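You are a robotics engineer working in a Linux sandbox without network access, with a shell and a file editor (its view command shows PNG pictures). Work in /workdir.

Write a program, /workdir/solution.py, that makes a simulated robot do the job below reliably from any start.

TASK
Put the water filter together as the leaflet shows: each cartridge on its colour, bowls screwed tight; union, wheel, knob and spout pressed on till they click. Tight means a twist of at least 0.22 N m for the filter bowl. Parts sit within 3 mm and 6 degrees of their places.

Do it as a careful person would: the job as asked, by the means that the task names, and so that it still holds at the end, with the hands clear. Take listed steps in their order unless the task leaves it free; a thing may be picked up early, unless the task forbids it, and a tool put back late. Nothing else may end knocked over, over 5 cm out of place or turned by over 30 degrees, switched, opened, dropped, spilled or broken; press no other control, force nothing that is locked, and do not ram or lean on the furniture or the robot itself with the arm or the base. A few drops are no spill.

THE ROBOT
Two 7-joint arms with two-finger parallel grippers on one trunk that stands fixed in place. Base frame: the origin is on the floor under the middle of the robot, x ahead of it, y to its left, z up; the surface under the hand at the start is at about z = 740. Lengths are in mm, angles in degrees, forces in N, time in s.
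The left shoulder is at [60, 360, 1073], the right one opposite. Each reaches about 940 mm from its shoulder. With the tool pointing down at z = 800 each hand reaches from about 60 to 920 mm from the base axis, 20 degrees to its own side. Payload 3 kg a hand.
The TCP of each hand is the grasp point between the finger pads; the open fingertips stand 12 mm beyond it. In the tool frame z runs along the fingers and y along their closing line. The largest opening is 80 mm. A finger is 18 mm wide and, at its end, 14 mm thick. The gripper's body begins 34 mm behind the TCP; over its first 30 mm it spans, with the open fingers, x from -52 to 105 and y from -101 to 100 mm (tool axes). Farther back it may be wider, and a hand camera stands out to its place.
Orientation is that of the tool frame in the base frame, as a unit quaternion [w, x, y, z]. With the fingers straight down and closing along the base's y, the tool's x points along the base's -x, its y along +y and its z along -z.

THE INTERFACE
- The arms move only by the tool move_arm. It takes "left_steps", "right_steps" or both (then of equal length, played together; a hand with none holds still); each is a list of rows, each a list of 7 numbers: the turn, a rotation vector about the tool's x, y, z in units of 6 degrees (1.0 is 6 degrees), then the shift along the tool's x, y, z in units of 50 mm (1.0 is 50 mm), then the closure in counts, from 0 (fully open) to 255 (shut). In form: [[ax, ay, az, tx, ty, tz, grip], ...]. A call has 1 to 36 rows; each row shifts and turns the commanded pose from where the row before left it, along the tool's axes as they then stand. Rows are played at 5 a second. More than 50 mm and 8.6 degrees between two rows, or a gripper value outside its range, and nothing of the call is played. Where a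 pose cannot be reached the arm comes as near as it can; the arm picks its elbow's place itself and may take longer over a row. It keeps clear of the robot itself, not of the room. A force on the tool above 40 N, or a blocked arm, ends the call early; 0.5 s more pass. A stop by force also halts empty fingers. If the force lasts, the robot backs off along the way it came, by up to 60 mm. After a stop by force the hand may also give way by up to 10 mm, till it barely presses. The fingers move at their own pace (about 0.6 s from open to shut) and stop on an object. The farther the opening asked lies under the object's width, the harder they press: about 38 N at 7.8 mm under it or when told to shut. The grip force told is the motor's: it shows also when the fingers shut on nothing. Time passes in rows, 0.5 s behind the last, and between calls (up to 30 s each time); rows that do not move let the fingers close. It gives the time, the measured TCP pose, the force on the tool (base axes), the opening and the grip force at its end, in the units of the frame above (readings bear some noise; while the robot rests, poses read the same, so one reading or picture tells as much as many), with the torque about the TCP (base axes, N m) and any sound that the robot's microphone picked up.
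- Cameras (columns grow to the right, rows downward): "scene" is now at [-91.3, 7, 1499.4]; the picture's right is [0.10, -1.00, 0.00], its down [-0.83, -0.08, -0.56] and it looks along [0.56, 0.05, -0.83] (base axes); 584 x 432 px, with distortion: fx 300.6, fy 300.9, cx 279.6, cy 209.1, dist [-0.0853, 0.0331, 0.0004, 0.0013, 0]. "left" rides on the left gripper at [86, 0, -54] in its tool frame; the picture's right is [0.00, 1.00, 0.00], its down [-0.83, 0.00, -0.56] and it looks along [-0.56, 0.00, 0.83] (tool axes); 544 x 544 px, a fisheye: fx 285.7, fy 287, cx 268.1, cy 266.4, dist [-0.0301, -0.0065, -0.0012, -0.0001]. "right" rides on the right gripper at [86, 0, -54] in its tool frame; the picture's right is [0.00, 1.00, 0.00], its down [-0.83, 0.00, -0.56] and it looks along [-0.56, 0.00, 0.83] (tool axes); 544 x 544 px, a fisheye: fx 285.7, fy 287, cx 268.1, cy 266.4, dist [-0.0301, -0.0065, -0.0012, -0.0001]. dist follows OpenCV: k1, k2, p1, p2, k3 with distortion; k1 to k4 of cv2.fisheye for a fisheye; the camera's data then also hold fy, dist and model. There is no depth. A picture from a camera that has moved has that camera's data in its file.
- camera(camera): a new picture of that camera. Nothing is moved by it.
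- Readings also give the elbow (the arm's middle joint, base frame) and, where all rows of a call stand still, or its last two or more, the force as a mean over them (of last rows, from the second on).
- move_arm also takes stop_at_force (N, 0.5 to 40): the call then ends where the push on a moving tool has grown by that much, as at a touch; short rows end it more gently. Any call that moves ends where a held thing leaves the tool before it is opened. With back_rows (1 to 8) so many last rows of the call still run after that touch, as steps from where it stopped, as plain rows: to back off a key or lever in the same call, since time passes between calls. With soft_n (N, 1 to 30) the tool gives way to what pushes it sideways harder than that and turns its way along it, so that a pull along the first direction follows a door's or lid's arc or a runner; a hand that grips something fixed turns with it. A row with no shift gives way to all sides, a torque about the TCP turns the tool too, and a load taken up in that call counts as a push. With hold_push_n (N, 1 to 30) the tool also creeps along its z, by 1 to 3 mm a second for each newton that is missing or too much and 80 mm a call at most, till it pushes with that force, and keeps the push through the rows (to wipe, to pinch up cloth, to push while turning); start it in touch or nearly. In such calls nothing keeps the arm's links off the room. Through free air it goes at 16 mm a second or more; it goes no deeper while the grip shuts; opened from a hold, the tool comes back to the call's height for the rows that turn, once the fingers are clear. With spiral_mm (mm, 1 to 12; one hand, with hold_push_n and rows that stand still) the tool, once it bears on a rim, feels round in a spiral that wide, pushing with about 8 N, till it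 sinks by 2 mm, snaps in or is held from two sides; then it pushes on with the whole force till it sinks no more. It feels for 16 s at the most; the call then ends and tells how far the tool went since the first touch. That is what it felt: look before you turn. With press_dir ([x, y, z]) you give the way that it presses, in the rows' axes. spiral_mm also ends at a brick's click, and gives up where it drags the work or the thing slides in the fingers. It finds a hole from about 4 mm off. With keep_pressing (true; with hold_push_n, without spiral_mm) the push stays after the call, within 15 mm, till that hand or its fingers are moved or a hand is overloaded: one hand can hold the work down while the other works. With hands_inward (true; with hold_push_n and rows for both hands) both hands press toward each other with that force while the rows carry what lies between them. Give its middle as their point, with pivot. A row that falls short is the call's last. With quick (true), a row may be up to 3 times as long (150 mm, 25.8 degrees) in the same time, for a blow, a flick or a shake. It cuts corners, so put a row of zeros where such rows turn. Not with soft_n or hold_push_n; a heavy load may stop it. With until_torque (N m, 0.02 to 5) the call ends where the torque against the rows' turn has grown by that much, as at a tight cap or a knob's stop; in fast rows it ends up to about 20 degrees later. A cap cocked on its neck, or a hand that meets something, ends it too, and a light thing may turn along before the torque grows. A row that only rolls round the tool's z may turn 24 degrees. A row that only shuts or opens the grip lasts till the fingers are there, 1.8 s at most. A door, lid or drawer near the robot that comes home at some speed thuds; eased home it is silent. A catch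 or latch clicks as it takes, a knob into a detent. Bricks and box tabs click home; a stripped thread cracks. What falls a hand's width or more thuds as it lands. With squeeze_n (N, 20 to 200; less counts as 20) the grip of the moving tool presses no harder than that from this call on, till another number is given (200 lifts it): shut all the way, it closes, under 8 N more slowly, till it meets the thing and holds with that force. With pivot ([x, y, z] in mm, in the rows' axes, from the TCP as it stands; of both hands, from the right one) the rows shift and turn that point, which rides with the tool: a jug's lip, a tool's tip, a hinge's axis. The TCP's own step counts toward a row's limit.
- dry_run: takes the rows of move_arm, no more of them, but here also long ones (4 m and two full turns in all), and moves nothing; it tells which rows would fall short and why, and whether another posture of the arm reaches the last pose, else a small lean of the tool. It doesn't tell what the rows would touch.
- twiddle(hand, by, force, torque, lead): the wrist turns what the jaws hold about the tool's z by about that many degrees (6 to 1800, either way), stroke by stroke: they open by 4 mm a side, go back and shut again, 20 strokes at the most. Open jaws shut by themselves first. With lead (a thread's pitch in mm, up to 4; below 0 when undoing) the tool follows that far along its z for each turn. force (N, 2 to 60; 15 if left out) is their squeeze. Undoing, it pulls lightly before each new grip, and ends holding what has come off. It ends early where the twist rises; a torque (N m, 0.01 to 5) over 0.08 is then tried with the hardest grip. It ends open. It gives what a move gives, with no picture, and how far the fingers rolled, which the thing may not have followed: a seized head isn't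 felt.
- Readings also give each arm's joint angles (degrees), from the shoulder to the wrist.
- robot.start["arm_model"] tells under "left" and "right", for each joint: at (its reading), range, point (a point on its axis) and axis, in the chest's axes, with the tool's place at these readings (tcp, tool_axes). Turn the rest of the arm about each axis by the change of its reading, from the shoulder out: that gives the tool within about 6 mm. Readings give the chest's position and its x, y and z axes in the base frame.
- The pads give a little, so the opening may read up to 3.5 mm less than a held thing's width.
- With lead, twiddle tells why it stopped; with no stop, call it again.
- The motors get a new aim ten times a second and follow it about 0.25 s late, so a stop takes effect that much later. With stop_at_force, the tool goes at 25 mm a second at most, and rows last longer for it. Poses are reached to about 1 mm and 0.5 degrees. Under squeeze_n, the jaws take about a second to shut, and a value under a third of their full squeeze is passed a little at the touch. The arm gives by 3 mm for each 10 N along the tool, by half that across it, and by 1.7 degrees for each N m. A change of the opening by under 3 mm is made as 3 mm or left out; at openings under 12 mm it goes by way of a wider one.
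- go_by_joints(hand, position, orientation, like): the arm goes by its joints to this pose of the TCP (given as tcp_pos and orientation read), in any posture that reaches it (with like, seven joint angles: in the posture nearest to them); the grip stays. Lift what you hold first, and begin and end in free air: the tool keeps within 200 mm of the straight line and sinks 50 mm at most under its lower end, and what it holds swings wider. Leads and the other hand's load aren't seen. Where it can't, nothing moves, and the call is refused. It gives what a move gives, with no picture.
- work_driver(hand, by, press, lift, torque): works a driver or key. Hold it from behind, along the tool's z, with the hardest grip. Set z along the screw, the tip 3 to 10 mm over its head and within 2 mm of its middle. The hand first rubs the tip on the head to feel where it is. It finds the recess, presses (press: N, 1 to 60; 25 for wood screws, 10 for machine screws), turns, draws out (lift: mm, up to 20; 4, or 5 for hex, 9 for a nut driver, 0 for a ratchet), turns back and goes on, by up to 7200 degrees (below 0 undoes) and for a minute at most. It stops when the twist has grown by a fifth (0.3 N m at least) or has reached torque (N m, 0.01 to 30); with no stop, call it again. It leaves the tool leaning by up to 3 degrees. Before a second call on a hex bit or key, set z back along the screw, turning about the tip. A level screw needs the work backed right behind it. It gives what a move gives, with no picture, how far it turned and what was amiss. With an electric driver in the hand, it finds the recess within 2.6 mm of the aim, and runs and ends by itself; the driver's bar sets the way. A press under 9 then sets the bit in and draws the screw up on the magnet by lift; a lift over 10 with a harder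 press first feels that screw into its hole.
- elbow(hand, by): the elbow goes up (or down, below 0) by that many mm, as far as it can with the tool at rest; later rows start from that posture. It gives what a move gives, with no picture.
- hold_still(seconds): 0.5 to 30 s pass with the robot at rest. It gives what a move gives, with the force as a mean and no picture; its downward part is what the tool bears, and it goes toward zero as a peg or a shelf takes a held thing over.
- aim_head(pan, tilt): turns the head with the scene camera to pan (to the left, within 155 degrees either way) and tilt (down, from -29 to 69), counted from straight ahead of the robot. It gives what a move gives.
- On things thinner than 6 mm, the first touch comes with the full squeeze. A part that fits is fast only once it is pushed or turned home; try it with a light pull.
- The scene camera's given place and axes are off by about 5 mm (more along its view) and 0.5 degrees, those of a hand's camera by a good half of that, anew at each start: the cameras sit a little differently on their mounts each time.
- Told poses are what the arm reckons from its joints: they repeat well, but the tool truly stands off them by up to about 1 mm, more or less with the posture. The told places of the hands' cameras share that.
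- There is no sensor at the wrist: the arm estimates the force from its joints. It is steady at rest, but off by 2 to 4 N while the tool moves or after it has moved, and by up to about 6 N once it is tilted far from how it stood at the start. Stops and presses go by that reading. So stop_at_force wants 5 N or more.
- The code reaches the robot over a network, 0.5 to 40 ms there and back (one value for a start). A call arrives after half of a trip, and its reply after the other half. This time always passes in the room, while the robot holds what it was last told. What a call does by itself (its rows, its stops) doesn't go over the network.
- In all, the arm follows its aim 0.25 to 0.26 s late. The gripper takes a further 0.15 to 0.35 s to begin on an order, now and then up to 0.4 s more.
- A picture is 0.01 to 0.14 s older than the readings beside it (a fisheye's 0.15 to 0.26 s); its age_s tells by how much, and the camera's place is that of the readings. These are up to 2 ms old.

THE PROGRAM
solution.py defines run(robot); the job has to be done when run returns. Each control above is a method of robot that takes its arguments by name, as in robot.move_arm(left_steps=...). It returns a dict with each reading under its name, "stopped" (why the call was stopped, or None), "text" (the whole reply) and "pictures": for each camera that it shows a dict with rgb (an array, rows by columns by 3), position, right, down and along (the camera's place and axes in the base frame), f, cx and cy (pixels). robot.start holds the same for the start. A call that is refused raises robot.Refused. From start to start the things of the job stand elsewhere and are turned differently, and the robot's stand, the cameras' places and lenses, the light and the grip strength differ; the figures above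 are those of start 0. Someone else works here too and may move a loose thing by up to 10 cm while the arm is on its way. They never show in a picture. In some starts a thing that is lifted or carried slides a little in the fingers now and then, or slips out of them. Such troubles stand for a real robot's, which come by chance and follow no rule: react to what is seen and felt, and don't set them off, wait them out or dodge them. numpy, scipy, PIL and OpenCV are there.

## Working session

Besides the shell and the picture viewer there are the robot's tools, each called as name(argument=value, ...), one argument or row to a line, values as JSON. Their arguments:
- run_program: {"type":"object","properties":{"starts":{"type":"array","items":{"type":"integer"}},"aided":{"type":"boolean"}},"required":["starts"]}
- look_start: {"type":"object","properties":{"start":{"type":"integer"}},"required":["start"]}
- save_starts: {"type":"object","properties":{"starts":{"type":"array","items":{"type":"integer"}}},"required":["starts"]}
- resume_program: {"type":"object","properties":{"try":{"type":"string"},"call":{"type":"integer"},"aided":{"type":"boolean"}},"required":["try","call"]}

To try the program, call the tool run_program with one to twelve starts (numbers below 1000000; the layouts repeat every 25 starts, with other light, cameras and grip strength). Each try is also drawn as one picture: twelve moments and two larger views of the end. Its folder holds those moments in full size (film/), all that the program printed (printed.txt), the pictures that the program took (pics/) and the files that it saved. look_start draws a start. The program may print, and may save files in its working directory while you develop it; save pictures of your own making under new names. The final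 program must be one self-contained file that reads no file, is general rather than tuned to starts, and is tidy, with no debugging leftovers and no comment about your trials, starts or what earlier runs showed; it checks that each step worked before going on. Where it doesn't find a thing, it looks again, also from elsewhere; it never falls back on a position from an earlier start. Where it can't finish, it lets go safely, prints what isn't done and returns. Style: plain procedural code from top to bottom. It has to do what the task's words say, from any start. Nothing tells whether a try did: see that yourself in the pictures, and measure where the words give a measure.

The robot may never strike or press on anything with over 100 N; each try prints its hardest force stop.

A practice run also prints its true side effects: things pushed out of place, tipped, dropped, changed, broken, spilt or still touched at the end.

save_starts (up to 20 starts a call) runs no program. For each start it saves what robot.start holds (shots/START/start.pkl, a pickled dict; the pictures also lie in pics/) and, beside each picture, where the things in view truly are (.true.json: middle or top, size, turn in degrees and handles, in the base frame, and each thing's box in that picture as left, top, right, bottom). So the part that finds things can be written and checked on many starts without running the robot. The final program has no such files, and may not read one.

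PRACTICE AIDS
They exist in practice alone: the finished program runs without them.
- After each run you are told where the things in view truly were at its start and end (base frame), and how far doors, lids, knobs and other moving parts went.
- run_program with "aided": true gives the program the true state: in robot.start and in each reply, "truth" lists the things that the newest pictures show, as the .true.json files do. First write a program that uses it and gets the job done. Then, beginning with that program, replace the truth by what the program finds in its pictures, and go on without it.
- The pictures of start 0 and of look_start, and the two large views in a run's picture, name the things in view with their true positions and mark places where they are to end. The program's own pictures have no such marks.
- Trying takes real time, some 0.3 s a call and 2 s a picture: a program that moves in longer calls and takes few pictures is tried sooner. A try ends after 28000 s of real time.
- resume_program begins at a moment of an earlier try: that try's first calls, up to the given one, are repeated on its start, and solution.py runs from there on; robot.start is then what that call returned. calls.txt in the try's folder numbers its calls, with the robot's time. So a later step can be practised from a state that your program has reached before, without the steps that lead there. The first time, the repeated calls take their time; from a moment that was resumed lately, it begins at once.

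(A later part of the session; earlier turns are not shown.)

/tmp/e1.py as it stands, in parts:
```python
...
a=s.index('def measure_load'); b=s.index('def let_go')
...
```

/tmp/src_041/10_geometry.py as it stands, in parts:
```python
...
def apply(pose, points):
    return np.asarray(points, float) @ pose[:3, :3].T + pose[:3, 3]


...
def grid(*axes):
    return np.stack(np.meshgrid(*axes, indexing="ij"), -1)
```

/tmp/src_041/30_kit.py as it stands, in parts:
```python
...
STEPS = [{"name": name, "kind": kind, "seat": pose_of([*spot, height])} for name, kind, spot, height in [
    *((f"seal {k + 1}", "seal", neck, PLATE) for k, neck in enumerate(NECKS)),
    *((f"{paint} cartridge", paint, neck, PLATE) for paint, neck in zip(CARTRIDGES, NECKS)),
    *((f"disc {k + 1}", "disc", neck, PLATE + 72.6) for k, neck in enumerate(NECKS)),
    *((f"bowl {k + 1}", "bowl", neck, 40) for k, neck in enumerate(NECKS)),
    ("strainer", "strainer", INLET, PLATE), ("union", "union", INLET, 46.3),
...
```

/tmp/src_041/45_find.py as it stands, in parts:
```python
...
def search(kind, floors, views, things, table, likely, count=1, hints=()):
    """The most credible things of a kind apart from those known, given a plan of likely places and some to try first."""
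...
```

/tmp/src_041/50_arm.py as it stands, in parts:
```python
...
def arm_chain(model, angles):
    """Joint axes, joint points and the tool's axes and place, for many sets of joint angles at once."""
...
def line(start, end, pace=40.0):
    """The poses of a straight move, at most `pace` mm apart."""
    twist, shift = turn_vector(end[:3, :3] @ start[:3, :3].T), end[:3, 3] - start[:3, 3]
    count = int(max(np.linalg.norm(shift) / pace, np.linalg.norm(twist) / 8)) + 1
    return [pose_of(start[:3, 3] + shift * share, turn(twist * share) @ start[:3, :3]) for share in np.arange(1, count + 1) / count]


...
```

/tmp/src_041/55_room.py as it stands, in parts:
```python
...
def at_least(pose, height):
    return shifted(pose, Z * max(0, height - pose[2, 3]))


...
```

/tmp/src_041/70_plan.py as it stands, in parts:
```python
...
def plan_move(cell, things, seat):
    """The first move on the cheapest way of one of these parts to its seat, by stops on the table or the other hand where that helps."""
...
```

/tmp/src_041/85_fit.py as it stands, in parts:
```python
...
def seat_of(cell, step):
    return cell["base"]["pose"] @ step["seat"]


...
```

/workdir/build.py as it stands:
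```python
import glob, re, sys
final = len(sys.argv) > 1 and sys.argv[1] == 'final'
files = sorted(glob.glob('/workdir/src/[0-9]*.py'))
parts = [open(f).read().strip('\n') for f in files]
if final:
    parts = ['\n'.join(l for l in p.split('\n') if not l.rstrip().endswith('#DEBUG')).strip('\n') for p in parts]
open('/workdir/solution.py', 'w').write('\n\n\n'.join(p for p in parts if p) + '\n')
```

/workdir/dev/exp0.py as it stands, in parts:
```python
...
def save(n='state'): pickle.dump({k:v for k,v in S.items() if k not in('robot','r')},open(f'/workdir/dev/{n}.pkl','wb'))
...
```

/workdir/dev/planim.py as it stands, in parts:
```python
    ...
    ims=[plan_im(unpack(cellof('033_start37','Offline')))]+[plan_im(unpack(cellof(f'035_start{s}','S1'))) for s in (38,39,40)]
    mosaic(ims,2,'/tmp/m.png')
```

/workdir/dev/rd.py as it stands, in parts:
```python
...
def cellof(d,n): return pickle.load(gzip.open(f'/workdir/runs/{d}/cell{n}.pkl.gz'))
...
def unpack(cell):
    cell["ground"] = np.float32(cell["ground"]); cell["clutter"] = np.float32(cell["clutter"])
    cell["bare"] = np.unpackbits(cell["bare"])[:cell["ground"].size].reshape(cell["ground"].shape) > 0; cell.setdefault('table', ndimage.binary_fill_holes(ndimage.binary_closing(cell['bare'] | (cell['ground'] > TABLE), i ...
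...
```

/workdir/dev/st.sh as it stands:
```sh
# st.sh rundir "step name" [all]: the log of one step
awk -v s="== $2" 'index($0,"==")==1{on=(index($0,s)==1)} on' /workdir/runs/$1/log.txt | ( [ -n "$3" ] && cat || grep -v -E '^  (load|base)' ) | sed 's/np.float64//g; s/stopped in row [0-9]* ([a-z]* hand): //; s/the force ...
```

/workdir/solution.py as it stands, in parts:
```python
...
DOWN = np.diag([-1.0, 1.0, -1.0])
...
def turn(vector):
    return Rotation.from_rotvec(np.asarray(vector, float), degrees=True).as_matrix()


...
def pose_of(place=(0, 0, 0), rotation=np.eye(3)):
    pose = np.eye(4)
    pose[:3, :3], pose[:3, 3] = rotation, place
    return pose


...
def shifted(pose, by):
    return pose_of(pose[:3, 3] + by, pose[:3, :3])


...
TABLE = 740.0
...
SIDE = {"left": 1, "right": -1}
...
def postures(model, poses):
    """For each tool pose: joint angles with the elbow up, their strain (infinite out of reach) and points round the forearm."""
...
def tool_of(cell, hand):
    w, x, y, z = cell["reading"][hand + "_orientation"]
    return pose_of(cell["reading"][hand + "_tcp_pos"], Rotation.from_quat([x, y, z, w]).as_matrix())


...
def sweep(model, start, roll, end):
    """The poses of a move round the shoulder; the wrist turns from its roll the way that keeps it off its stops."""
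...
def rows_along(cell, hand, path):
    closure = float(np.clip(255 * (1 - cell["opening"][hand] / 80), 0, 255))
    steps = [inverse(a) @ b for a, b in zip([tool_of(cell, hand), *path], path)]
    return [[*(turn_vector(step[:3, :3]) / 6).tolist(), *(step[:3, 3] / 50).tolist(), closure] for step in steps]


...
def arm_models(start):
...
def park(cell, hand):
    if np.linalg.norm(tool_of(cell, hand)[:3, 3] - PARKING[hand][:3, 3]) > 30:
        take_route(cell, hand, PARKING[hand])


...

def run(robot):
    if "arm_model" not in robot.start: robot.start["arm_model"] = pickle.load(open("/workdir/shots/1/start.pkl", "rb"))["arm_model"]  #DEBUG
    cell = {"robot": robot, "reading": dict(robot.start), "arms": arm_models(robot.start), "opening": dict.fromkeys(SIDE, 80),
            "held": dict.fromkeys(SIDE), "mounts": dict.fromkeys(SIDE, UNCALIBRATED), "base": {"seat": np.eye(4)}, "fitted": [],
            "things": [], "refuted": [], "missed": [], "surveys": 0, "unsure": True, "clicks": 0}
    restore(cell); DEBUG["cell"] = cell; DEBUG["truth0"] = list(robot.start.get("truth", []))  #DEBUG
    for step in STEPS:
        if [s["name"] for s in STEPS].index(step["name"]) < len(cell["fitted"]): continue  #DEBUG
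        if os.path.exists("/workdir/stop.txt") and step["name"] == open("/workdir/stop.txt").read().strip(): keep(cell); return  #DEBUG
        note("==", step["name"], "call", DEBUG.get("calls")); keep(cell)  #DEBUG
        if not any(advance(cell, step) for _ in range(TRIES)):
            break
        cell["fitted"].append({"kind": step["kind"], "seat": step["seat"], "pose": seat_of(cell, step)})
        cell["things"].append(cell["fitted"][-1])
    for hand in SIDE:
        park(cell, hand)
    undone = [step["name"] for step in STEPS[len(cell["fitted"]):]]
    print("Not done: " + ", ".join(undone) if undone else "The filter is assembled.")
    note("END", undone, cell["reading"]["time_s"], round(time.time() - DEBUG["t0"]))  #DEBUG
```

```bash
cd /workdir; python build.py; python - <<'E'
s=open('solution.py').read()
s=s.replace('def run(robot):','def run_job(robot):')
s+='''

def run(robot):
    cell = {"robot": robot, "reading": dict(robot.start), "arms": arm_models(robot.start), "opening": dict.fromkeys(SIDE, 80), "held": dict.fromkeys(SIDE), "clicks": 0,
            "things": [], "clutter": np.float32(0), "ground": np.float32(TABLE + 270), "unsure": False}
    for hand in SIDE: park(cell, hand)
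    rng = np.random.default_rng(1); out = []; t0 = time.time()
    while len(out) < 900 and time.time() - t0 < 900:
        hand = ("left", "right")[len(out) % 2]; side = SIDE[hand]; model = cell["arms"][hand]
        p = [rng.uniform(230, 800), side * rng.uniform(-600, 650), rng.uniform(760, 920)]
        az = rng.uniform(0, 360); lean = rng.choice([0, 20, 40, 50, 60])
        goal = pose_of(p, turn(turn(Z * az) @ X * lean) @ turn(Z * rng.uniform(0, 360)) @ DOWN)
        ang, strain, _ = postures(model, [goal])
        if not strain[0] < 40: continue
        if strain[0] < 1 and side * p[1] > -150 and rng.random() < 0.75: continue
        start = tool_of(cell, hand); over = shifted(goal, Z * 60)
        path = sweep(model, start, cell["reading"][hand + "_joint angles"][6], over) + [goal]
        if len(path) > 36: path = [path[int(k)] for k in np.linspace(0, len(path) - 2, 35)] + [goal]
        try: r = robot.dry_run(**{hand + "_steps": rows_along(cell, hand, path)})
        except robot.Refused as e: r = {"text": "REF " + str(e)}
        if len(out) < 2: print({k: v for k, v in r.items() if k != "truth"})
        out.append((hand, goal, path, r["text"], ang[0], strain[0]))
    pickle.dump((out, cell["arms"], {k: v for k, v in cell["reading"].items() if k not in ("pictures", "truth")}), open("dry.pkl", "wb")); print(len(out), time.time() - t0)
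'''
open('solution.py','w').write(s)
E
```

```text
(no output)
```

run_program(
  starts=[56],
  aided=true,
)

```text
start 56: the program ran to its end; ended at 59 s after 902 calls; force stops 0; side effects: none; picture: runs/043_start56/film.png
truly, at the start (base frame, mm): filter base middle [542.0, -27.0, 770.0], turned -85.0 degrees; bowl seal middle [423.0, 223.0, 758.0], turned -92.0 degrees; sediment cartridge middle [513.0, 372.0, 790.0], turned -92.0 degrees; centring disc middle [660.0, 318.0, 751.0], turned -64.0 degrees; bowl seal middle [508.0, 220.0, 758.0], turned -92.0 degrees; carbon cartridge middle [590.0, 347.0, 790.0], turned -162.0 degrees; centring disc middle [450.0, 297.0, 759.0], turned 165.0 degrees; bowl seal middle [593.0, 217.0, 758.0], turned -92.0 degrees; mineral cartridge middle [347.0, 194.0, 790.0], turned 107.0 degrees; centring disc middle [452.0, 382.0, 759.0], turned 21.0 degrees; inlet strainer middle [306.0, 346.0, 747.0], turned -88.0 degrees; filter bowl middle [529.0, -296.0, 777.0], turned 79.0 degrees; filter bowl middle [600.0, -450.0, 776.0], turned -174.0 degrees; filter bowl middle [355.0, -428.0, 777.0], turned 84.0 degrees; hose union middle [322.0, 438.0, 757.0], turned -46.0 degrees; month wheel middle [393.0, -227.0, 756.0], turned 42.0 degrees
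truly, at the end (base frame, mm): filter base middle [542.0, -27.0, 770.0], turned -85.0 degrees; bowl seal middle [423.0, 223.0, 758.0], turned -92.0 degrees; sediment cartridge middle [513.0, 372.0, 790.0], turned -92.0 degrees; centring disc middle [660.0, 318.0, 751.0], turned -64.0 degrees; bowl seal middle [508.0, 220.0, 758.0], turned -92.0 degrees; carbon cartridge middle [590.0, 347.0, 790.0], turned -162.0 degrees; centring disc middle [450.0, 297.0, 759.0], turned 165.0 degrees; bowl seal middle [593.0, 217.0, 758.0], turned -92.0 degrees; mineral cartridge middle [347.0, 194.0, 790.0], turned 107.0 degrees; centring disc middle [452.0, 382.0, 759.0], turned 21.0 degrees; inlet strainer middle [306.0, 346.0, 747.0], turned -88.0 degrees; filter bowl middle [529.0, -296.0, 777.0], turned 79.0 degrees; filter bowl middle [600.0, -450.0, 776.0], turned -174.0 degrees; filter bowl middle [355.0, -428.0, 777.0], turned 84.0 degrees; hose union middle [322.0, 438.0, 757.0], turned -46.0 degrees; month wheel middle [393.0, -227.0, 756.0], turned 42.0 degrees
{'stopped': None, 'text': 'every row is in reach', 'every row is in reach': '', 'pictures': {}}
{'stopped': None, 'text': 'every row is in reach', 'every row is in reach': '', 'pictures': {}}
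900 146.45471954345703
```

```bash
cd /workdir/dev; python - <<'E'
from lib import *
import collections,re
out,arms,rd=pickle.load(open('../runs/043_start56/dry.pkl','rb'))
c=collections.Counter(re.sub(r'-?[\d.]+','N',o[3])[:400] for o in out)
for k,v in c.most_common(14): print(v,k)
print({h:rd[h+'_joint angles'] for h in SIDE}); print(arms['left']['range'].T, arms['left']['point'])
E
```

```text
871 every row is in reach
3 right hand would fall short: row N, N (row N: the arm would meet the other arm; short by N mm and N degrees; no clear posture reaches the last pose from here; it does with the tool turned by [N, N, N] degrees about the base axes)
3 left hand would fall short: row N, N (row N: the arm would meet the other arm; short by N mm and N degrees; no clear posture reaches the last pose from here; it does with the tool turned by [N, N, N] degrees about the base axes)
2 right hand would fall short: row N (row N: the arm would meet the robot's body; short by N mm and N degrees; no clear posture reaches the last pose from here; it does with the tool turned by [N, N, N] degrees about the base axes)
2 left hand would fall short: row N, N, N, N (row N: joint N at its end (N is at the shoulder); short by N mm and N degrees; another posture of the arm reaches the last pose)
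2 right hand would fall short: row N, N, N, N, N, N, N, N, N (row N: the arm would meet the robot's body; short by N mm and N degrees; another posture of the arm reaches the last pose)
2 right hand would fall short: row N, N, N (row N: the arm would meet the other arm; short by N mm and N degrees; no clear posture reaches the last pose from here; it does with the tool turned by [N, N, N] degrees about the base axes)
2 right hand would fall short: row N, N (row N: the arm would meet the other arm; short by N mm and N degrees; another posture of the arm reaches the last pose)
1 left hand would fall short: row N, N (row N: the arm would meet the other arm; short by N mm and N degrees; no clear posture reaches the last pose from here)
1 left hand would fall short: row N (row N: the arm is stretched; short by N mm and N degrees; another posture of the arm reaches the last pose)
1 right hand would fall short: row N (row N: the arm is stretched; short by N mm and N degrees; another posture of the arm reaches the last pose)
1 left hand would fall short: row N (row N: the arm would meet the robot's body; short by N mm and N degrees; no clear posture reaches the last pose from here)
1 left hand would fall short: row N (row N: the arm would meet the other arm; short by N mm and N degrees; another posture of the arm reaches the last pose)
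1 left hand would fall short: row N (row N: the arm would meet the robot's body; short by N mm and N degrees; no clear posture reaches the last pose from here; it does with the tool turned by [N, N, N] degrees about the base axes)
{'left': [-17.6, -29.9, -28.5, 135.9, -14.6, 71.5, -28.1], 'right': [-14.1, -34.1, -15.1, 141.6, -8.9, 71.4, -13.8]}
[[-164.  -99. -164.    6. -164.  -33. -209.]
 [ 164.   99.  164.  174.  164.  179.  119.]] [[ 60.  360.    0. ]
 [ 60.  360.    0. ]
 [ 48.8 362.8 315.8]
 [126.5 335.4 318.8]
 [468.6 215.2 167.7]
 [468.6 215.2 167.7]
 [551.6 186.2  60.7]]
```

```bash
cd /workdir/dev; python - <<'E'
from lib import *
import collections,re
out,arms,rd=pickle.load(open('../runs/043_start56/dry.pkl','rb'))
np.set_printoptions(suppress=True,linewidth=200)
for hand,goal,path,text,ang,strain in out:
    if 'every' in text: continue
    m=arms[hand]; a,s,_=postures(m,path); pts=arm_chain(m,ang[None])[1][0]; sg=np.array([1,SIDE[hand],1])
    why=re.search(r': ([a-z][^;:]*);',text.split('(')[1]).group(1)[:34]; rows=re.search(r'row ([\d, ]+) \(',text).group(1).split(', ')
    print(hand[0],(goal[:3,3]*sg).round(),'wr',(pts[5]*sg).round(),'el',(pts[3]*sg).round(),ang.round(),round(strain),'max',np.round(s.max()),'j6',a[:,5].min().round(),rows[0],len(path),why,re.search(r'short by ([\d.]+)',text).group(1))
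E
```

```text
l [ 282. -511.  862.] wr [ 215. -326.  971.] el [ 127.   40. 1081.] [ 80.  74.  -6.  44. -72.  27.  61.] 39 max 39.0 j6 -4.0 35 36 the arm would meet the other arm 60.0
l [ 324. -401.  905.] wr [ 295. -318. 1112.] el [ 167.   53. 1102.] [ 71.  70.   0.  30.  -0.  79. -30.] 8 max inf j6 61.0 35 36 the arm is stretched 11.0
r [ 561. -187.  846.] wr [ 522. -191. 1067.] el [ 269.  109. 1085.] [  51.   73.   -3.   31.   -6.   93. -146.] 0 max inf j6 59.0 29 30 the arm is stretched 5.0
l [ 340. -470.  766.] wr [ 240. -313.  892.] el [142.  55. 990.] [ 76.  90.  -5.  27. -53.  39.  -5.] 23 max 23.0 j6 3.0 36 36 the arm would meet the robot's bod 10.0
r [ 232. -103.  770.] wr [ 117. -108.  963.] el [  85.  114. 1286.] [ 85.  35.  -2. 123. -59.  58.  76.] 13 max 13.0 j6 27.0 24 24 the arm would meet the robot's bod 22.0Traceback (most recent call last):
  File "<stdin>", line 8, in <module>
AttributeError: 'NoneType' object has no attribute 'group'
```

```bash
cd /workdir/dev; python - <<'E'
from lib import *
import collections,re
out,arms,rd=pickle.load(open('../runs/043_start56/dry.pkl','rb'))
np.set_printoptions(suppress=True,linewidth=200)
R=[]
for hand,goal,path,text,ang,strain in out:
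    m=arms[hand]; a,s,_=postures(m,path); pts=arm_chain(m,ang[None])[1][0]; sg=np.array([1,SIDE[hand],1])
    R.append(('every' in text,*(goal[:3,3]*sg),*(pts[5]*sg),*(pts[3]*sg),strain,s.max(),a[:,5].min(),*ang))
    if 'every' in text: continue
    why=text.split('(')[1].split(': ')[1][:30]; rows=re.search(r'row ([\d, ]+) \(',text).group(1).split(', ')
    print(hand[0],(goal[:3,3]*sg).round(),'wr',(pts[5]*sg).round(),'el',(pts[3]*sg).round(),ang.round(),round(strain),'max',np.round(s.max()),'j6',a[:,5].min().round(),rows[0],len(path),why,re.search(r'short by ([\d.]+)',text).group(1))
R=np.array(R); np.save('/tmp/R.npy',R)
import matplotlib; matplotlib.use('Agg'); import matplotlib.pyplot as plt
f,ax=plt.subplots(1,3,figsize=(15,5)); ok=R[:,0]>0
for a,(i,j) in zip(ax,((5,4),(8,7),(12,11))):
    a.scatter(R[ok,i],np.minimum(R[ok,j],1000 if j!=11 else 60),s=6); a.scatter(R[~ok,i],np.minimum(R[~ok,j],1000 if j!=11 else 60),c='r',s=14); a.grid()
plt.tight_layout(); plt.savefig('/tmp/m.png',dpi=70)
E
```

```text
l [ 282. -511.  862.] wr [ 215. -326.  971.] el [ 127.   40. 1081.] [ 80.  74.  -6.  44. -72.  27.  61.] 39 max 39.0 j6 -4.0 35 36 the arm would meet the other a 60.0
l [ 324. -401.  905.] wr [ 295. -318. 1112.] el [ 167.   53. 1102.] [ 71.  70.   0.  30.  -0.  79. -30.] 8 max inf j6 61.0 35 36 the arm is stretched; short by 11.0
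r [ 561. -187.  846.] wr [ 522. -191. 1067.] el [ 269.  109. 1085.] [  51.   73.   -3.   31.   -6.   93. -146.] 0 max inf j6 59.0 29 30 the arm is stretched; short by 5.0
l [ 340. -470.  766.] wr [ 240. -313.  892.] el [142.  55. 990.] [ 76.  90.  -5.  27. -53.  39.  -5.] 23 max 23.0 j6 3.0 36 36 the arm would meet the robot's 10.0
r [ 232. -103.  770.] wr [ 117. -108.  963.] el [  85.  114. 1286.] [ 85.  35.  -2. 123. -59.  58.  76.] 13 max 13.0 j6 27.0 24 24 the arm would meet the robot's 22.0
l [349. 275. 811.] wr [276. 389. 991.] el [ 187.  378. 1373.] [ -9.   9.   2. 170. 114.  59.  28.] 3 max inf j6 46.0 22 26 joint 4 at its end  10.0
r [294. 445. 840.] wr [ 277.  310. 1019.] el [ 145.  341. 1388.] [ 14.   1.  -1. 171. -74.  62. -68.] 3 max inf j6 53.0 21 29 the arm would meet the robot's 6.0
r [ 361. -254.  882.] wr [ 207. -309. 1036.] el [ 124.   53. 1164.] [ 79.  59.  -2.  62. -47.  97. 106.] 18 max 18.0 j6 42.0 29 30 the arm would meet the other a 31.0
l [ 339. -421.  830.] wr [ 241. -284.  979.] el [ 138.   53. 1152.] [  77.   61.   -4.   67.  -67.   37. -158.] 26 max 27.0 j6 7.0 35 36 the arm would meet the other a 12.0
l [ 262. -130.  763.] wr [152. -47. 941.] el [ -61.  103. 1234.] [128.  50. -50. 132. -20.  11. 109.] 12 max inf j6 11.0 29 29 the arm would meet the robot's 5.0
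r [ 315. -279.  917.] wr [ 178. -186. 1069.] el [ 106.  126. 1296.] [ 80.  32.  -2. 105. -82.  53. -52.] 34 max 34.0 j6 13.0 32 34 the arm would meet the other a 22.0
r [ 254. -169.  851.] wr [ 224. -235. 1064.] el [ 132.   97. 1253.] [ 75.  42.  -0.  89. -13.  87. -34.] 21 max 21.0 j6 59.0 26 26 the arm would meet the other a 49.0
l [ 341. -353.  848.] wr [ 254. -242. 1024.] el [ 103.   68. 1212.] [ 87.  51. -22.  83.   2.  35. 116.] 17 max 17.0 j6 35.0 35 36 the arm would meet the other a 9.0
r [339. 382. 829.] wr [ 274.  299. 1028.] el [ 130.  340. 1391.] [ 17.  -2.  -1. 171. -92.  49. -11.] 3 max inf j6 39.0 15 23 the arm would meet the robot's 7.0
r [264. 579. 770.] wr [130. 594. 949.] el [ 109.  544. 1338.] [ -76.   21.    2.  163.  106.   60. -192.] 3 max inf j6 29.0 7 11 joint 4 at its end  20.0
r [232.  63. 762.] wr [226. -73. 942.] el [ 151.  120. 1275.] [  69.   37.   -0.  123.  -17.   79. -151.] 0 max 0.0 j6 59.0 36 36 the arm would meet the robot's 19.0
l [ 366. -307.  801.] wr [ 203. -272.  952.] el [ 124.   52. 1160.] [ 79.  60.  -2.  74. -66.  68.  92.] 23 max 23.0 j6 15.0 36 36 the arm would meet the other a 55.0
l [ 303. -398.  901.] wr [ 189. -303. 1069.] el [ 115.   62. 1195.] [ 80.  53.  -1.  67. -46.  57. -11.] 40 max 40.0 j6 28.0 35 36 the arm would meet the other a 80.0
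l [378. 240. 908.] wr [ 288.  291. 1107.] el [  35.  365. 1399.] [  16.  -19.    1.  169. -117.   16.  -46.] 3 max inf j6 12.0 27 30 joint 4 at its end  16.0
r [ 347. -379.  845.] wr [ 217. -265.  989.] el [ 127.   62. 1188.] [ 78.  55.  -4.  78. -82.  47.  36.] 30 max 30.0 j6 7.0 35 36 the arm would meet the other a 39.0
r [ 307. -278.  798.] wr [ 197. -236.  990.] el [ 121.   74. 1219.] [  78.   49.   -2.   89.  -48.   57. -100.] 33 max 33.0 j6 29.0 33 34 the arm would meet the other a 41.0
r [ 334. -386.  903.] wr [ 196. -297. 1057.] el [ 118.   62. 1194.] [ 79.  54.  -2.  69. -58.  59.  65.] 32 max 32.0 j6 25.0 35 36 the arm would meet the other a 57.0
l [ 341. -248.  879.] wr [ 212. -286. 1059.] el [ 127.   69. 1205.] [  77.   52.   -1.   72.  -41.   88. -178.] 19 max 19.0 j6 39.0 35 36 the arm would meet the other a 51.0
r [ 283. -354.  845.] wr [ 205. -225. 1012.] el [  72.   74. 1230.] [ 94.  48. -24.  92.  14.  26. 114.] 34 max 35.0 j6 26.0 34 36 the arm would meet the other a 10.0
r [ 314. -314.  877.] wr [ 203. -332. 1072.] el [ 124.   47. 1140.] [  79.   64.   -1.   49.  -32.   92. -122.] 27 max 27.0 j6 47.0 31 33 the arm would meet the other a 31.0
l [ 252. -128.  882.] wr [ 161. -148. 1087.] el [  99.  157. 1326.] [  79.   25.   -1.  115.  -34.   69. -107.] 17 max 17.0 j6 43.0 33 34 the arm would meet the other a 22.0
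r [ 316. -165.  845.] wr [ 187. -150. 1029.] el [ 114.  128. 1297.] [  77.   32.   -2.  113.  -60.   61. -131.] 13 max 13.0 j6 29.0 35 36 the arm would meet the other a 28.0
l [238. 161. 788.] wr [105. 136. 968.] el [  90.  198. 1355.] [ 80.  16.  -2. 167. -94.  60.  63.] 2 max inf j6 3.0 12 24 joint 4 at its end  15.0
r [268. 273. 766.] wr [201. 196. 966.] el [ 165.  234. 1356.] [  51.   15.   -1.  169.  -90.   49. -118.] 3 max inf j6 38.0 18 36 the arm would meet the robot's 11.0Traceback (most recent call last):
  File "<stdin>", line 13, in <module>
ModuleNotFoundError: No module named 'matplotlib'
```

```bash
cd /workdir/dev; sed -n '1164,1180p' ../runs/041_start58/calls.txt | cut -c1-200; python - <<'E'
from rd import *
np.set_printoptions(suppress=True,linewidth=200)
R=np.load('/tmp/R.npy') if os.path.exists('/tmp/R.npy') else None
ok=R[:,0]>0
d=np.hypot(R[:,4]-60,R[:,5]+360)
for lo,hi in ((0,170),(170,200),(200,230),(230,260),(260,290),(290,330),(330,400)): 
    k=(d>=lo)&(d<hi); print(lo,hi,k.sum(),(~ok[k]).sum(), R[k,10].mean().round(1))
k=~np.isfinite(R[:,11]); print('inf on path',k.sum(),(~ok[k]).sum())
for lo,hi in ((-40,0),(0,10),(10,20),(20,30)): k=(R[:,12]>=lo)&(R[:,12]<hi); print('j6',lo,hi,k.sum(),(~ok[k]).sum())
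cell=unpack(cellof('041_start58',13)); u=[t for t in cell['things'] if t['kind']=='union'][0]
m=plan_move(cell,[u],seat_of(cell,STEPS[13])); h=m['hand']; a=m['from']@m['grip']; b=m['to']@m['grip']; print(h,m['cost'],a[:3,3],a[:3,2],b[:3,3],b[:3,2])
md=cell['arms'][h]; up=at_least(a,957); path=line(a,up)+sweep(md,up,postures(md,[up])[0][0,6],at_least(b,957))
an,s,_=postures(md,path)
for p,x,y in zip(path,an,s): print(p[:3,3].round(),p[:3,2].round(2),x.round(),y.round(1))
E
```

```text
1164 2805.4 s camera
1165 2818.0 s move_arm
1166 2822.3 s move_arm
1167 2822.3 s camera
1168 2827.8 s move_arm
1169 2827.8 s camera
1170 2835.8 s move_arm
1171 2840.5 s move_arm
1172 2840.5 s camera
1173 2844.0 s move_arm
1174 2845.8 s move_arm
1175 2847.1 s move_arm
1176 2854.3 s move_arm
1177 2855.2 s move_arm
1178 2856.3 s move_arm
1179 2856.3 s camera
1180 2862.0 s move_arm
0 170 8 7 26.9
170 200 11 5 23.4
200 230 14 3 19.3
230 260 26 4 10.3
260 290 27 0 8.0
290 330 44 1 5.1
330 400 73 1 1.3
inf on path 77 10
j6 -40 0 112 1
j6 0 10 45 4
j6 10 20 88 4
j6 20 30 113 7
left 15.18681784320011 [328.95265042 407.27170813 777.04440242] [-0.33679734  0.05106937 -0.94019119] [535.38838999 -20.         770.00003118] [ 0.24184476  0.24184476 -0.93969262]
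[329. 407. 813.] [-0.34  0.05 -0.94] [ -8.   0.  -0. 165. -10.  34.  -4.] 1.7
[329. 407. 849.] [-0.34  0.05 -0.94] [ -8.  -8.  -0. 166.  -8.  42.  -6.] 1.8
[329. 407. 885.] [-0.34  0.05 -0.94] [ -7. -16.  -0. 166.  -7.  50.  -7.] 1.8
[329. 407. 921.] [-0.34  0.05 -0.94] [ -7. -22.  -0. 164.  -6.  57.  -8.] 1.5
[329. 407. 957.] [-0.34  0.05 -0.94] [ -7. -28.  -0. 162.  -6.  65.  -9.] 1.1
[346. 398. 957.] [-0.31  0.06 -0.95] [ -5. -26.  -0. 161.  -6.  63. -13.] 0.9
[364. 388. 957.] [-0.28  0.07 -0.96] [ -3. -23.  -0. 159.  -6.  61. -17.] 0.6
[381. 377. 957.] [-0.26  0.08 -0.96] [ -1. -21.  -0. 157.  -6.  59. -21.] 0.4
[397. 364. 957.] [-0.23  0.09 -0.97] [  1. -19.  -0. 155.  -6.  57. -25.] 0.3
[413. 350. 957.] [-0.2   0.1  -0.97] [  4. -17.  -0. 154.  -6.  56. -29.] 0.1
[428. 335. 957.] [-0.17  0.11 -0.98] [  6. -15.  -0. 152.  -6.  54. -32.] 0.1
[443. 318. 957.] [-0.15  0.12 -0.98] [  8. -13.  -0. 150.  -7.  53. -36.] 0.0
[456. 300. 957.] [-0.12  0.13 -0.99] [ 11. -11.  -0. 148.  -8.  51. -39.] 0.0
[469. 281. 957.] [-0.09  0.13 -0.99] [ 13.  -9.  -0. 146.  -8.  50. -42.] 0.0
[481. 261. 957.] [-0.06  0.14 -0.99] [ 15.  -7.  -0. 144.  -9.  49. -45.] 0.0
[493. 240. 957.] [-0.03  0.15 -0.99] [ 18.  -5.  -0. 142. -11.  48. -48.] 0.0
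[503. 218. 957.] [-0.01  0.16 -0.99] [ 20.  -3.  -0. 140. -12.  47. -51.] 0.0
[511. 195. 957.] [ 0.02  0.17 -0.98] [ 23.  -1.  -0. 137. -13.  47. -54.] 0.0
[519. 170. 957.] [ 0.05  0.18 -0.98] [ 25.   2.  -0. 135. -15.  47. -56.] 0.0
[526. 145. 957.] [ 0.08  0.19 -0.98] [ 28.   4.  -0. 132. -16.  46. -59.] 0.0
[531. 119. 957.] [ 0.11  0.2  -0.97] [ 30.   6.  -0. 129. -18.  47. -61.] 0.0
[535.  93. 957.] [ 0.13  0.21 -0.97] [ 33.   8.  -0. 126. -20.  47. -64.] 0.0
[537.  65. 957.] [ 0.16  0.22 -0.96] [ 36.  11.  -0. 123. -21.  48. -67.] 0.0
[538.  37. 957.] [ 0.19  0.22 -0.96] [ 38.  13.  -0. 120. -23.  49. -69.] 0.0
[537.   9. 957.] [ 0.21  0.23 -0.95] [ 41.  15.  -0. 117. -24.  50. -72.] 0.0
[535. -20. 957.] [ 0.24  0.24 -0.94] [ 43.  18.  -0. 113. -26.  51. -75.] 0.0
```

```bash
cd /workdir/dev; python - <<'E'
from lib import *
import re
out,arms,rd=pickle.load(open('../runs/043_start56/dry.pkl','rb'))
np.set_printoptions(suppress=True,linewidth=200)
L=[]
for hand,goal,path,text,ang,strain in out:
    m=arms[hand]; sp=np.array([np.linalg.norm(apply(p,[0,0,-200])-m['shoulder']) for p in path])
    w=apply(goal,[0,0,-200])*[1,SIDE[hand],1]
    L.append((sp.min(),'every' in text, np.hypot(w[0]-60,w[1]+360), *w,strain, ang[3], ang[4]))
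L=np.array(L); ok=L[:,1]>0
for lo,hi in ((0,200),(200,220),(220,240),(240,260),(260,280),(280,300),(300,320)):
    k=(L[:,0]>=lo)&(L[:,0]<hi); print('span',lo,hi,k.sum(),(~ok[k]).sum(), L[k,7].mean().round(), np.abs(L[k,8]).mean().round())
k=L[:,0]>=290
for lo,hi in ((0,170),(170,200),(200,230),(230,260),(260,290),(290,330),(330,400),(400,2000)):
    q=k&(L[:,2]>=lo)&(L[:,2]<hi); print('other shoulder',lo,hi,q.sum(),(~ok[q]).sum())
print(L[k&~ok][:,2:7].round())
print(L[k&ok&(L[:,2]<260)][:,2:7].round())
E
```

```text
span 0 200 1 1 167.0 94.0
span 200 220 1 1 169.0 90.0
span 220 240 2 2 170.0 115.0
span 240 260 5 3 168.0 92.0
span 260 280 6 0 167.0 84.0
span 280 300 11 0 165.0 78.0
span 300 320 19 0 165.0 38.0
other shoulder 0 170 11 9
other shoulder 170 200 12 7
other shoulder 200 230 16 2
other shoulder 230 260 29 1
other shoulder 260 290 30 1
other shoulder 290 330 41 1
other shoulder 330 400 62 0
other shoulder 400 2000 679 1
[[ 102.  157. -392.  962.   39.]
 [ 267.  324. -401. 1105.    8.]
 [ 528.  577. -253. 1034.    0.]
 [ 151.  207. -394.  895.   23.]
 [ 201.   90. -161.  898.   13.]
 [ 175.  235. -373.  982.   18.]
 [ 139.  199. -360.  959.   26.]
 [ 242.  133. -130.  916.   12.]
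 [ 139.  144. -249. 1017.   34.]
 [ 192.  242. -297. 1004.   21.]
 [ 220.  278. -326. 1036.   17.]
 [ 306.  237. -110.  862.    0.]
 [ 137.  196. -343.  901.   23.]
 [ 119.  175. -388. 1054.   40.]
 [ 123.  180. -332.  945.   30.]
 [ 132.  183. -314.  952.   33.]
 [ 122.  180. -380. 1031.   32.]
 [ 171.  231. -355. 1007.   19.]
 [ 183.  235. -305. 1033.   34.]
 [ 171.  225. -407. 1030.   27.]
 [ 173.  162. -220. 1035.   17.]
 [ 182.  172. -217.  974.   13.]]
[[ 212.  193. -195.  981.    7.]
 [ 205.  192. -203.  897.    4.]
 [ 249.  308. -338. 1004.    7.]
 [ 253.  166. -130.  927.    0.]
 [ 243.  249. -207. 1064.   15.]
 [ 256.  315. -338. 1040.   11.]
 [ 259.  297. -254.  963.   10.]
 [ 253.  313. -364. 1053.    3.]
 [ 241.  299. -332.  969.   25.]
 [ 192.  251. -378.  940.    8.]
 [ 226.  285. -332.  954.   11.]
 [ 248.  286. -256. 1019.    6.]
 [ 248.  286. -258.  982.    4.]
 [ 211.  271. -378. 1015.   14.]
 [ 229.  289. -356.  899.   12.]
 [ 205.  238. -258. 1077.   29.]
 [ 228.  288. -353.  944.   23.]
 [ 180.  225. -288.  895.    9.]
 [ 227.  246. -228. 1024.    6.]
 [ 234.  291. -399. 1028.   20.]
 [ 259.  306. -278.  965.   23.]
 [ 215.  275. -365.  988.   26.]
 [ 229.  147. -148. 1014.   13.]
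 [ 249.  295. -277. 1024.    6.]
 [ 245.  265. -226. 1068.   14.]
 [ 245.  274. -240. 1021.   14.]
 [ 237.  297. -365.  972.    9.]
 [ 195.  241. -287. 1045.   20.]
 [ 232.  291. -384.  985.   19.]
 [ 226.  279. -304. 1088.   10.]
 [ 258.  318. -360. 1107.   10.]
 [ 238.  268. -243. 1074.    8.]
 [ 165.  223. -387.  907.   18.]
 [ 237.  293. -316.  983.    4.]
 [ 232.  292. -347.  962.    1.]
 [ 166.  223. -389.  993.   12.]
 [ 252.  304. -298.  991.   12.]
 [ 241.  134. -131. 1000.   21.]
 [ 245.  305. -357.  968.   16.]
 [ 197.  252. -315. 1082.   33.]
 [ 220.  280. -376. 1108.   23.]
 [ 235.  286. -295.  992.   26.]
 [ 179.  233. -404.  972.   12.]
 [ 219.  279. -361.  938.   19.]
 [ 239.   89. -123. 1009.   16.]
 [ 259.  307. -283. 1057.    1.]
 [ 243.  260. -222. 1067.   16.]
 [ 224.  282. -387. 1064.    9.]
 [ 242.  215. -175.  977.   13.]]
```

```bash
cd /workdir; sh dev/st.sh 041_start58 "disc 3" | grep -v -E "^(leaflet|union|wheel|knob|spout|strainer|bowl )" | head -70; cat runs/041_start58/printed.txt | tail -3
```

```text
== disc 3 call 529
inspect left disc r0.14 d434.3 t48/90
disc ['r0.30 d410.6 t178/90 c0.30', 'r0.29 d8.4 t76/90 c0.29']
disc ['r0.24 d157.8 t170/0 c0.21', 'r0.16 d91.4 t44/0 c0.15']
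surveyed call 589 1252.3 1623
inspect left disc r0.16 d410.1 t40/90
disc ['r0.28 d544.3 t3/90 c0.28', 'r0.29 d525.7 t48/90 c0.28']
disc ['r0.22 d84.9 t47/0 c0.19', 'r0.18 d80.6 t177/0 c0.16']
surveyed call 649 1384.8 1807
inspect left disc r0.13 d533.5 t39/90
disc ['r0.23 d523.9 t1/90 c0.23', 'r0.22 d504.3 t69/90 c0.22']
disc ['r0.16 d142.2 t37/0 c0.14', 'r0.16 d117.5 t45/0 c0.14']
surveyed call 711 1515.6 2007
inspect left disc r0.17 d513.5 t38/90
disc ['r0.22 d507.9 t42/90 c0.22', 'r0.32 d544.4 t3/90 c0.20']
disc ['r0.22 d157.1 t179/0 c0.20', 'r0.20 d85.3 t13/0 c0.18']
surveyed call 774 1646.9 2194
inspect left disc r0.15 d494.3 t2/90
disc ['r0.36 d556.3 t22/90 c0.36', 'r0.21 d433.5 t176/90 c0.21']
disc ['r0.19 d157.5 t39/0 c0.17', 'r0.17 d122.5 t45/0 c0.16']
surveyed call 838 1778.7 2406
inspect left disc r0.30 d557.1 t27/90
 nudge inf None
disc ['r0.39 d12.7 t89/90 c0.39', 'r0.36 d553.7 t22/90 c0.23']
disc ['r0.22 d86.6 t51/0 c0.20', 'r0.21 d159.5 t175/0 c0.19']
surveyed call 901 1917.3 2623
inspect left disc r0.31 d11.9 t91/90
disc 3 left cost 25.0 lean 60.0 [713.4 444. 742.4] t 1960.6 2669
 pregrasp r0.27 d12.0 t91/90 moved [-0.1 -0.1 0. ] paint 0.6 0.3
 down [ 1.1 0.3 -0.5] None
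 shut 40.8 30.1 of 41.8
 put down [-0.3 0.1 -0.5] 40.8
inspect left disc r0.54 [719, 447, 752] t179
disc 3 left cost 16.7 lean 180.0 handover t 2002.7 2710
 pregrasp r0.52 [719, 447, 752] t179 moved [ 0. 0.1 -0. ] paint 0.8 0.8
 down [-0.4 0.4 0.5] None
 shut 40.2 29.9 of 41.8
 shut 40.4 30.1 of 41.8
 handed True [array([ 3., -2., 5.]), array([ 0., 1., -1.])] [array([ -7., 5., 30., 133., 106., 73., 60.]), array([ 34., 2., -17., 
 watch [240 -24 290] 7.3 1.0 0.1
 host [-0.4 -0.4 0. ] 0.5
 side [ 0.3 -1.2 -0. ] 0.6
 host [-0.7 -0.1 0. ] 0.7
 insert [ 0.4 -0.1 0.5] [1.4, 1.3, 1.0] 0
 seen [ 0.1 -0.2 -0.1] r0.60 d1.6 t0/0 0.2
The filter is assembled.
```

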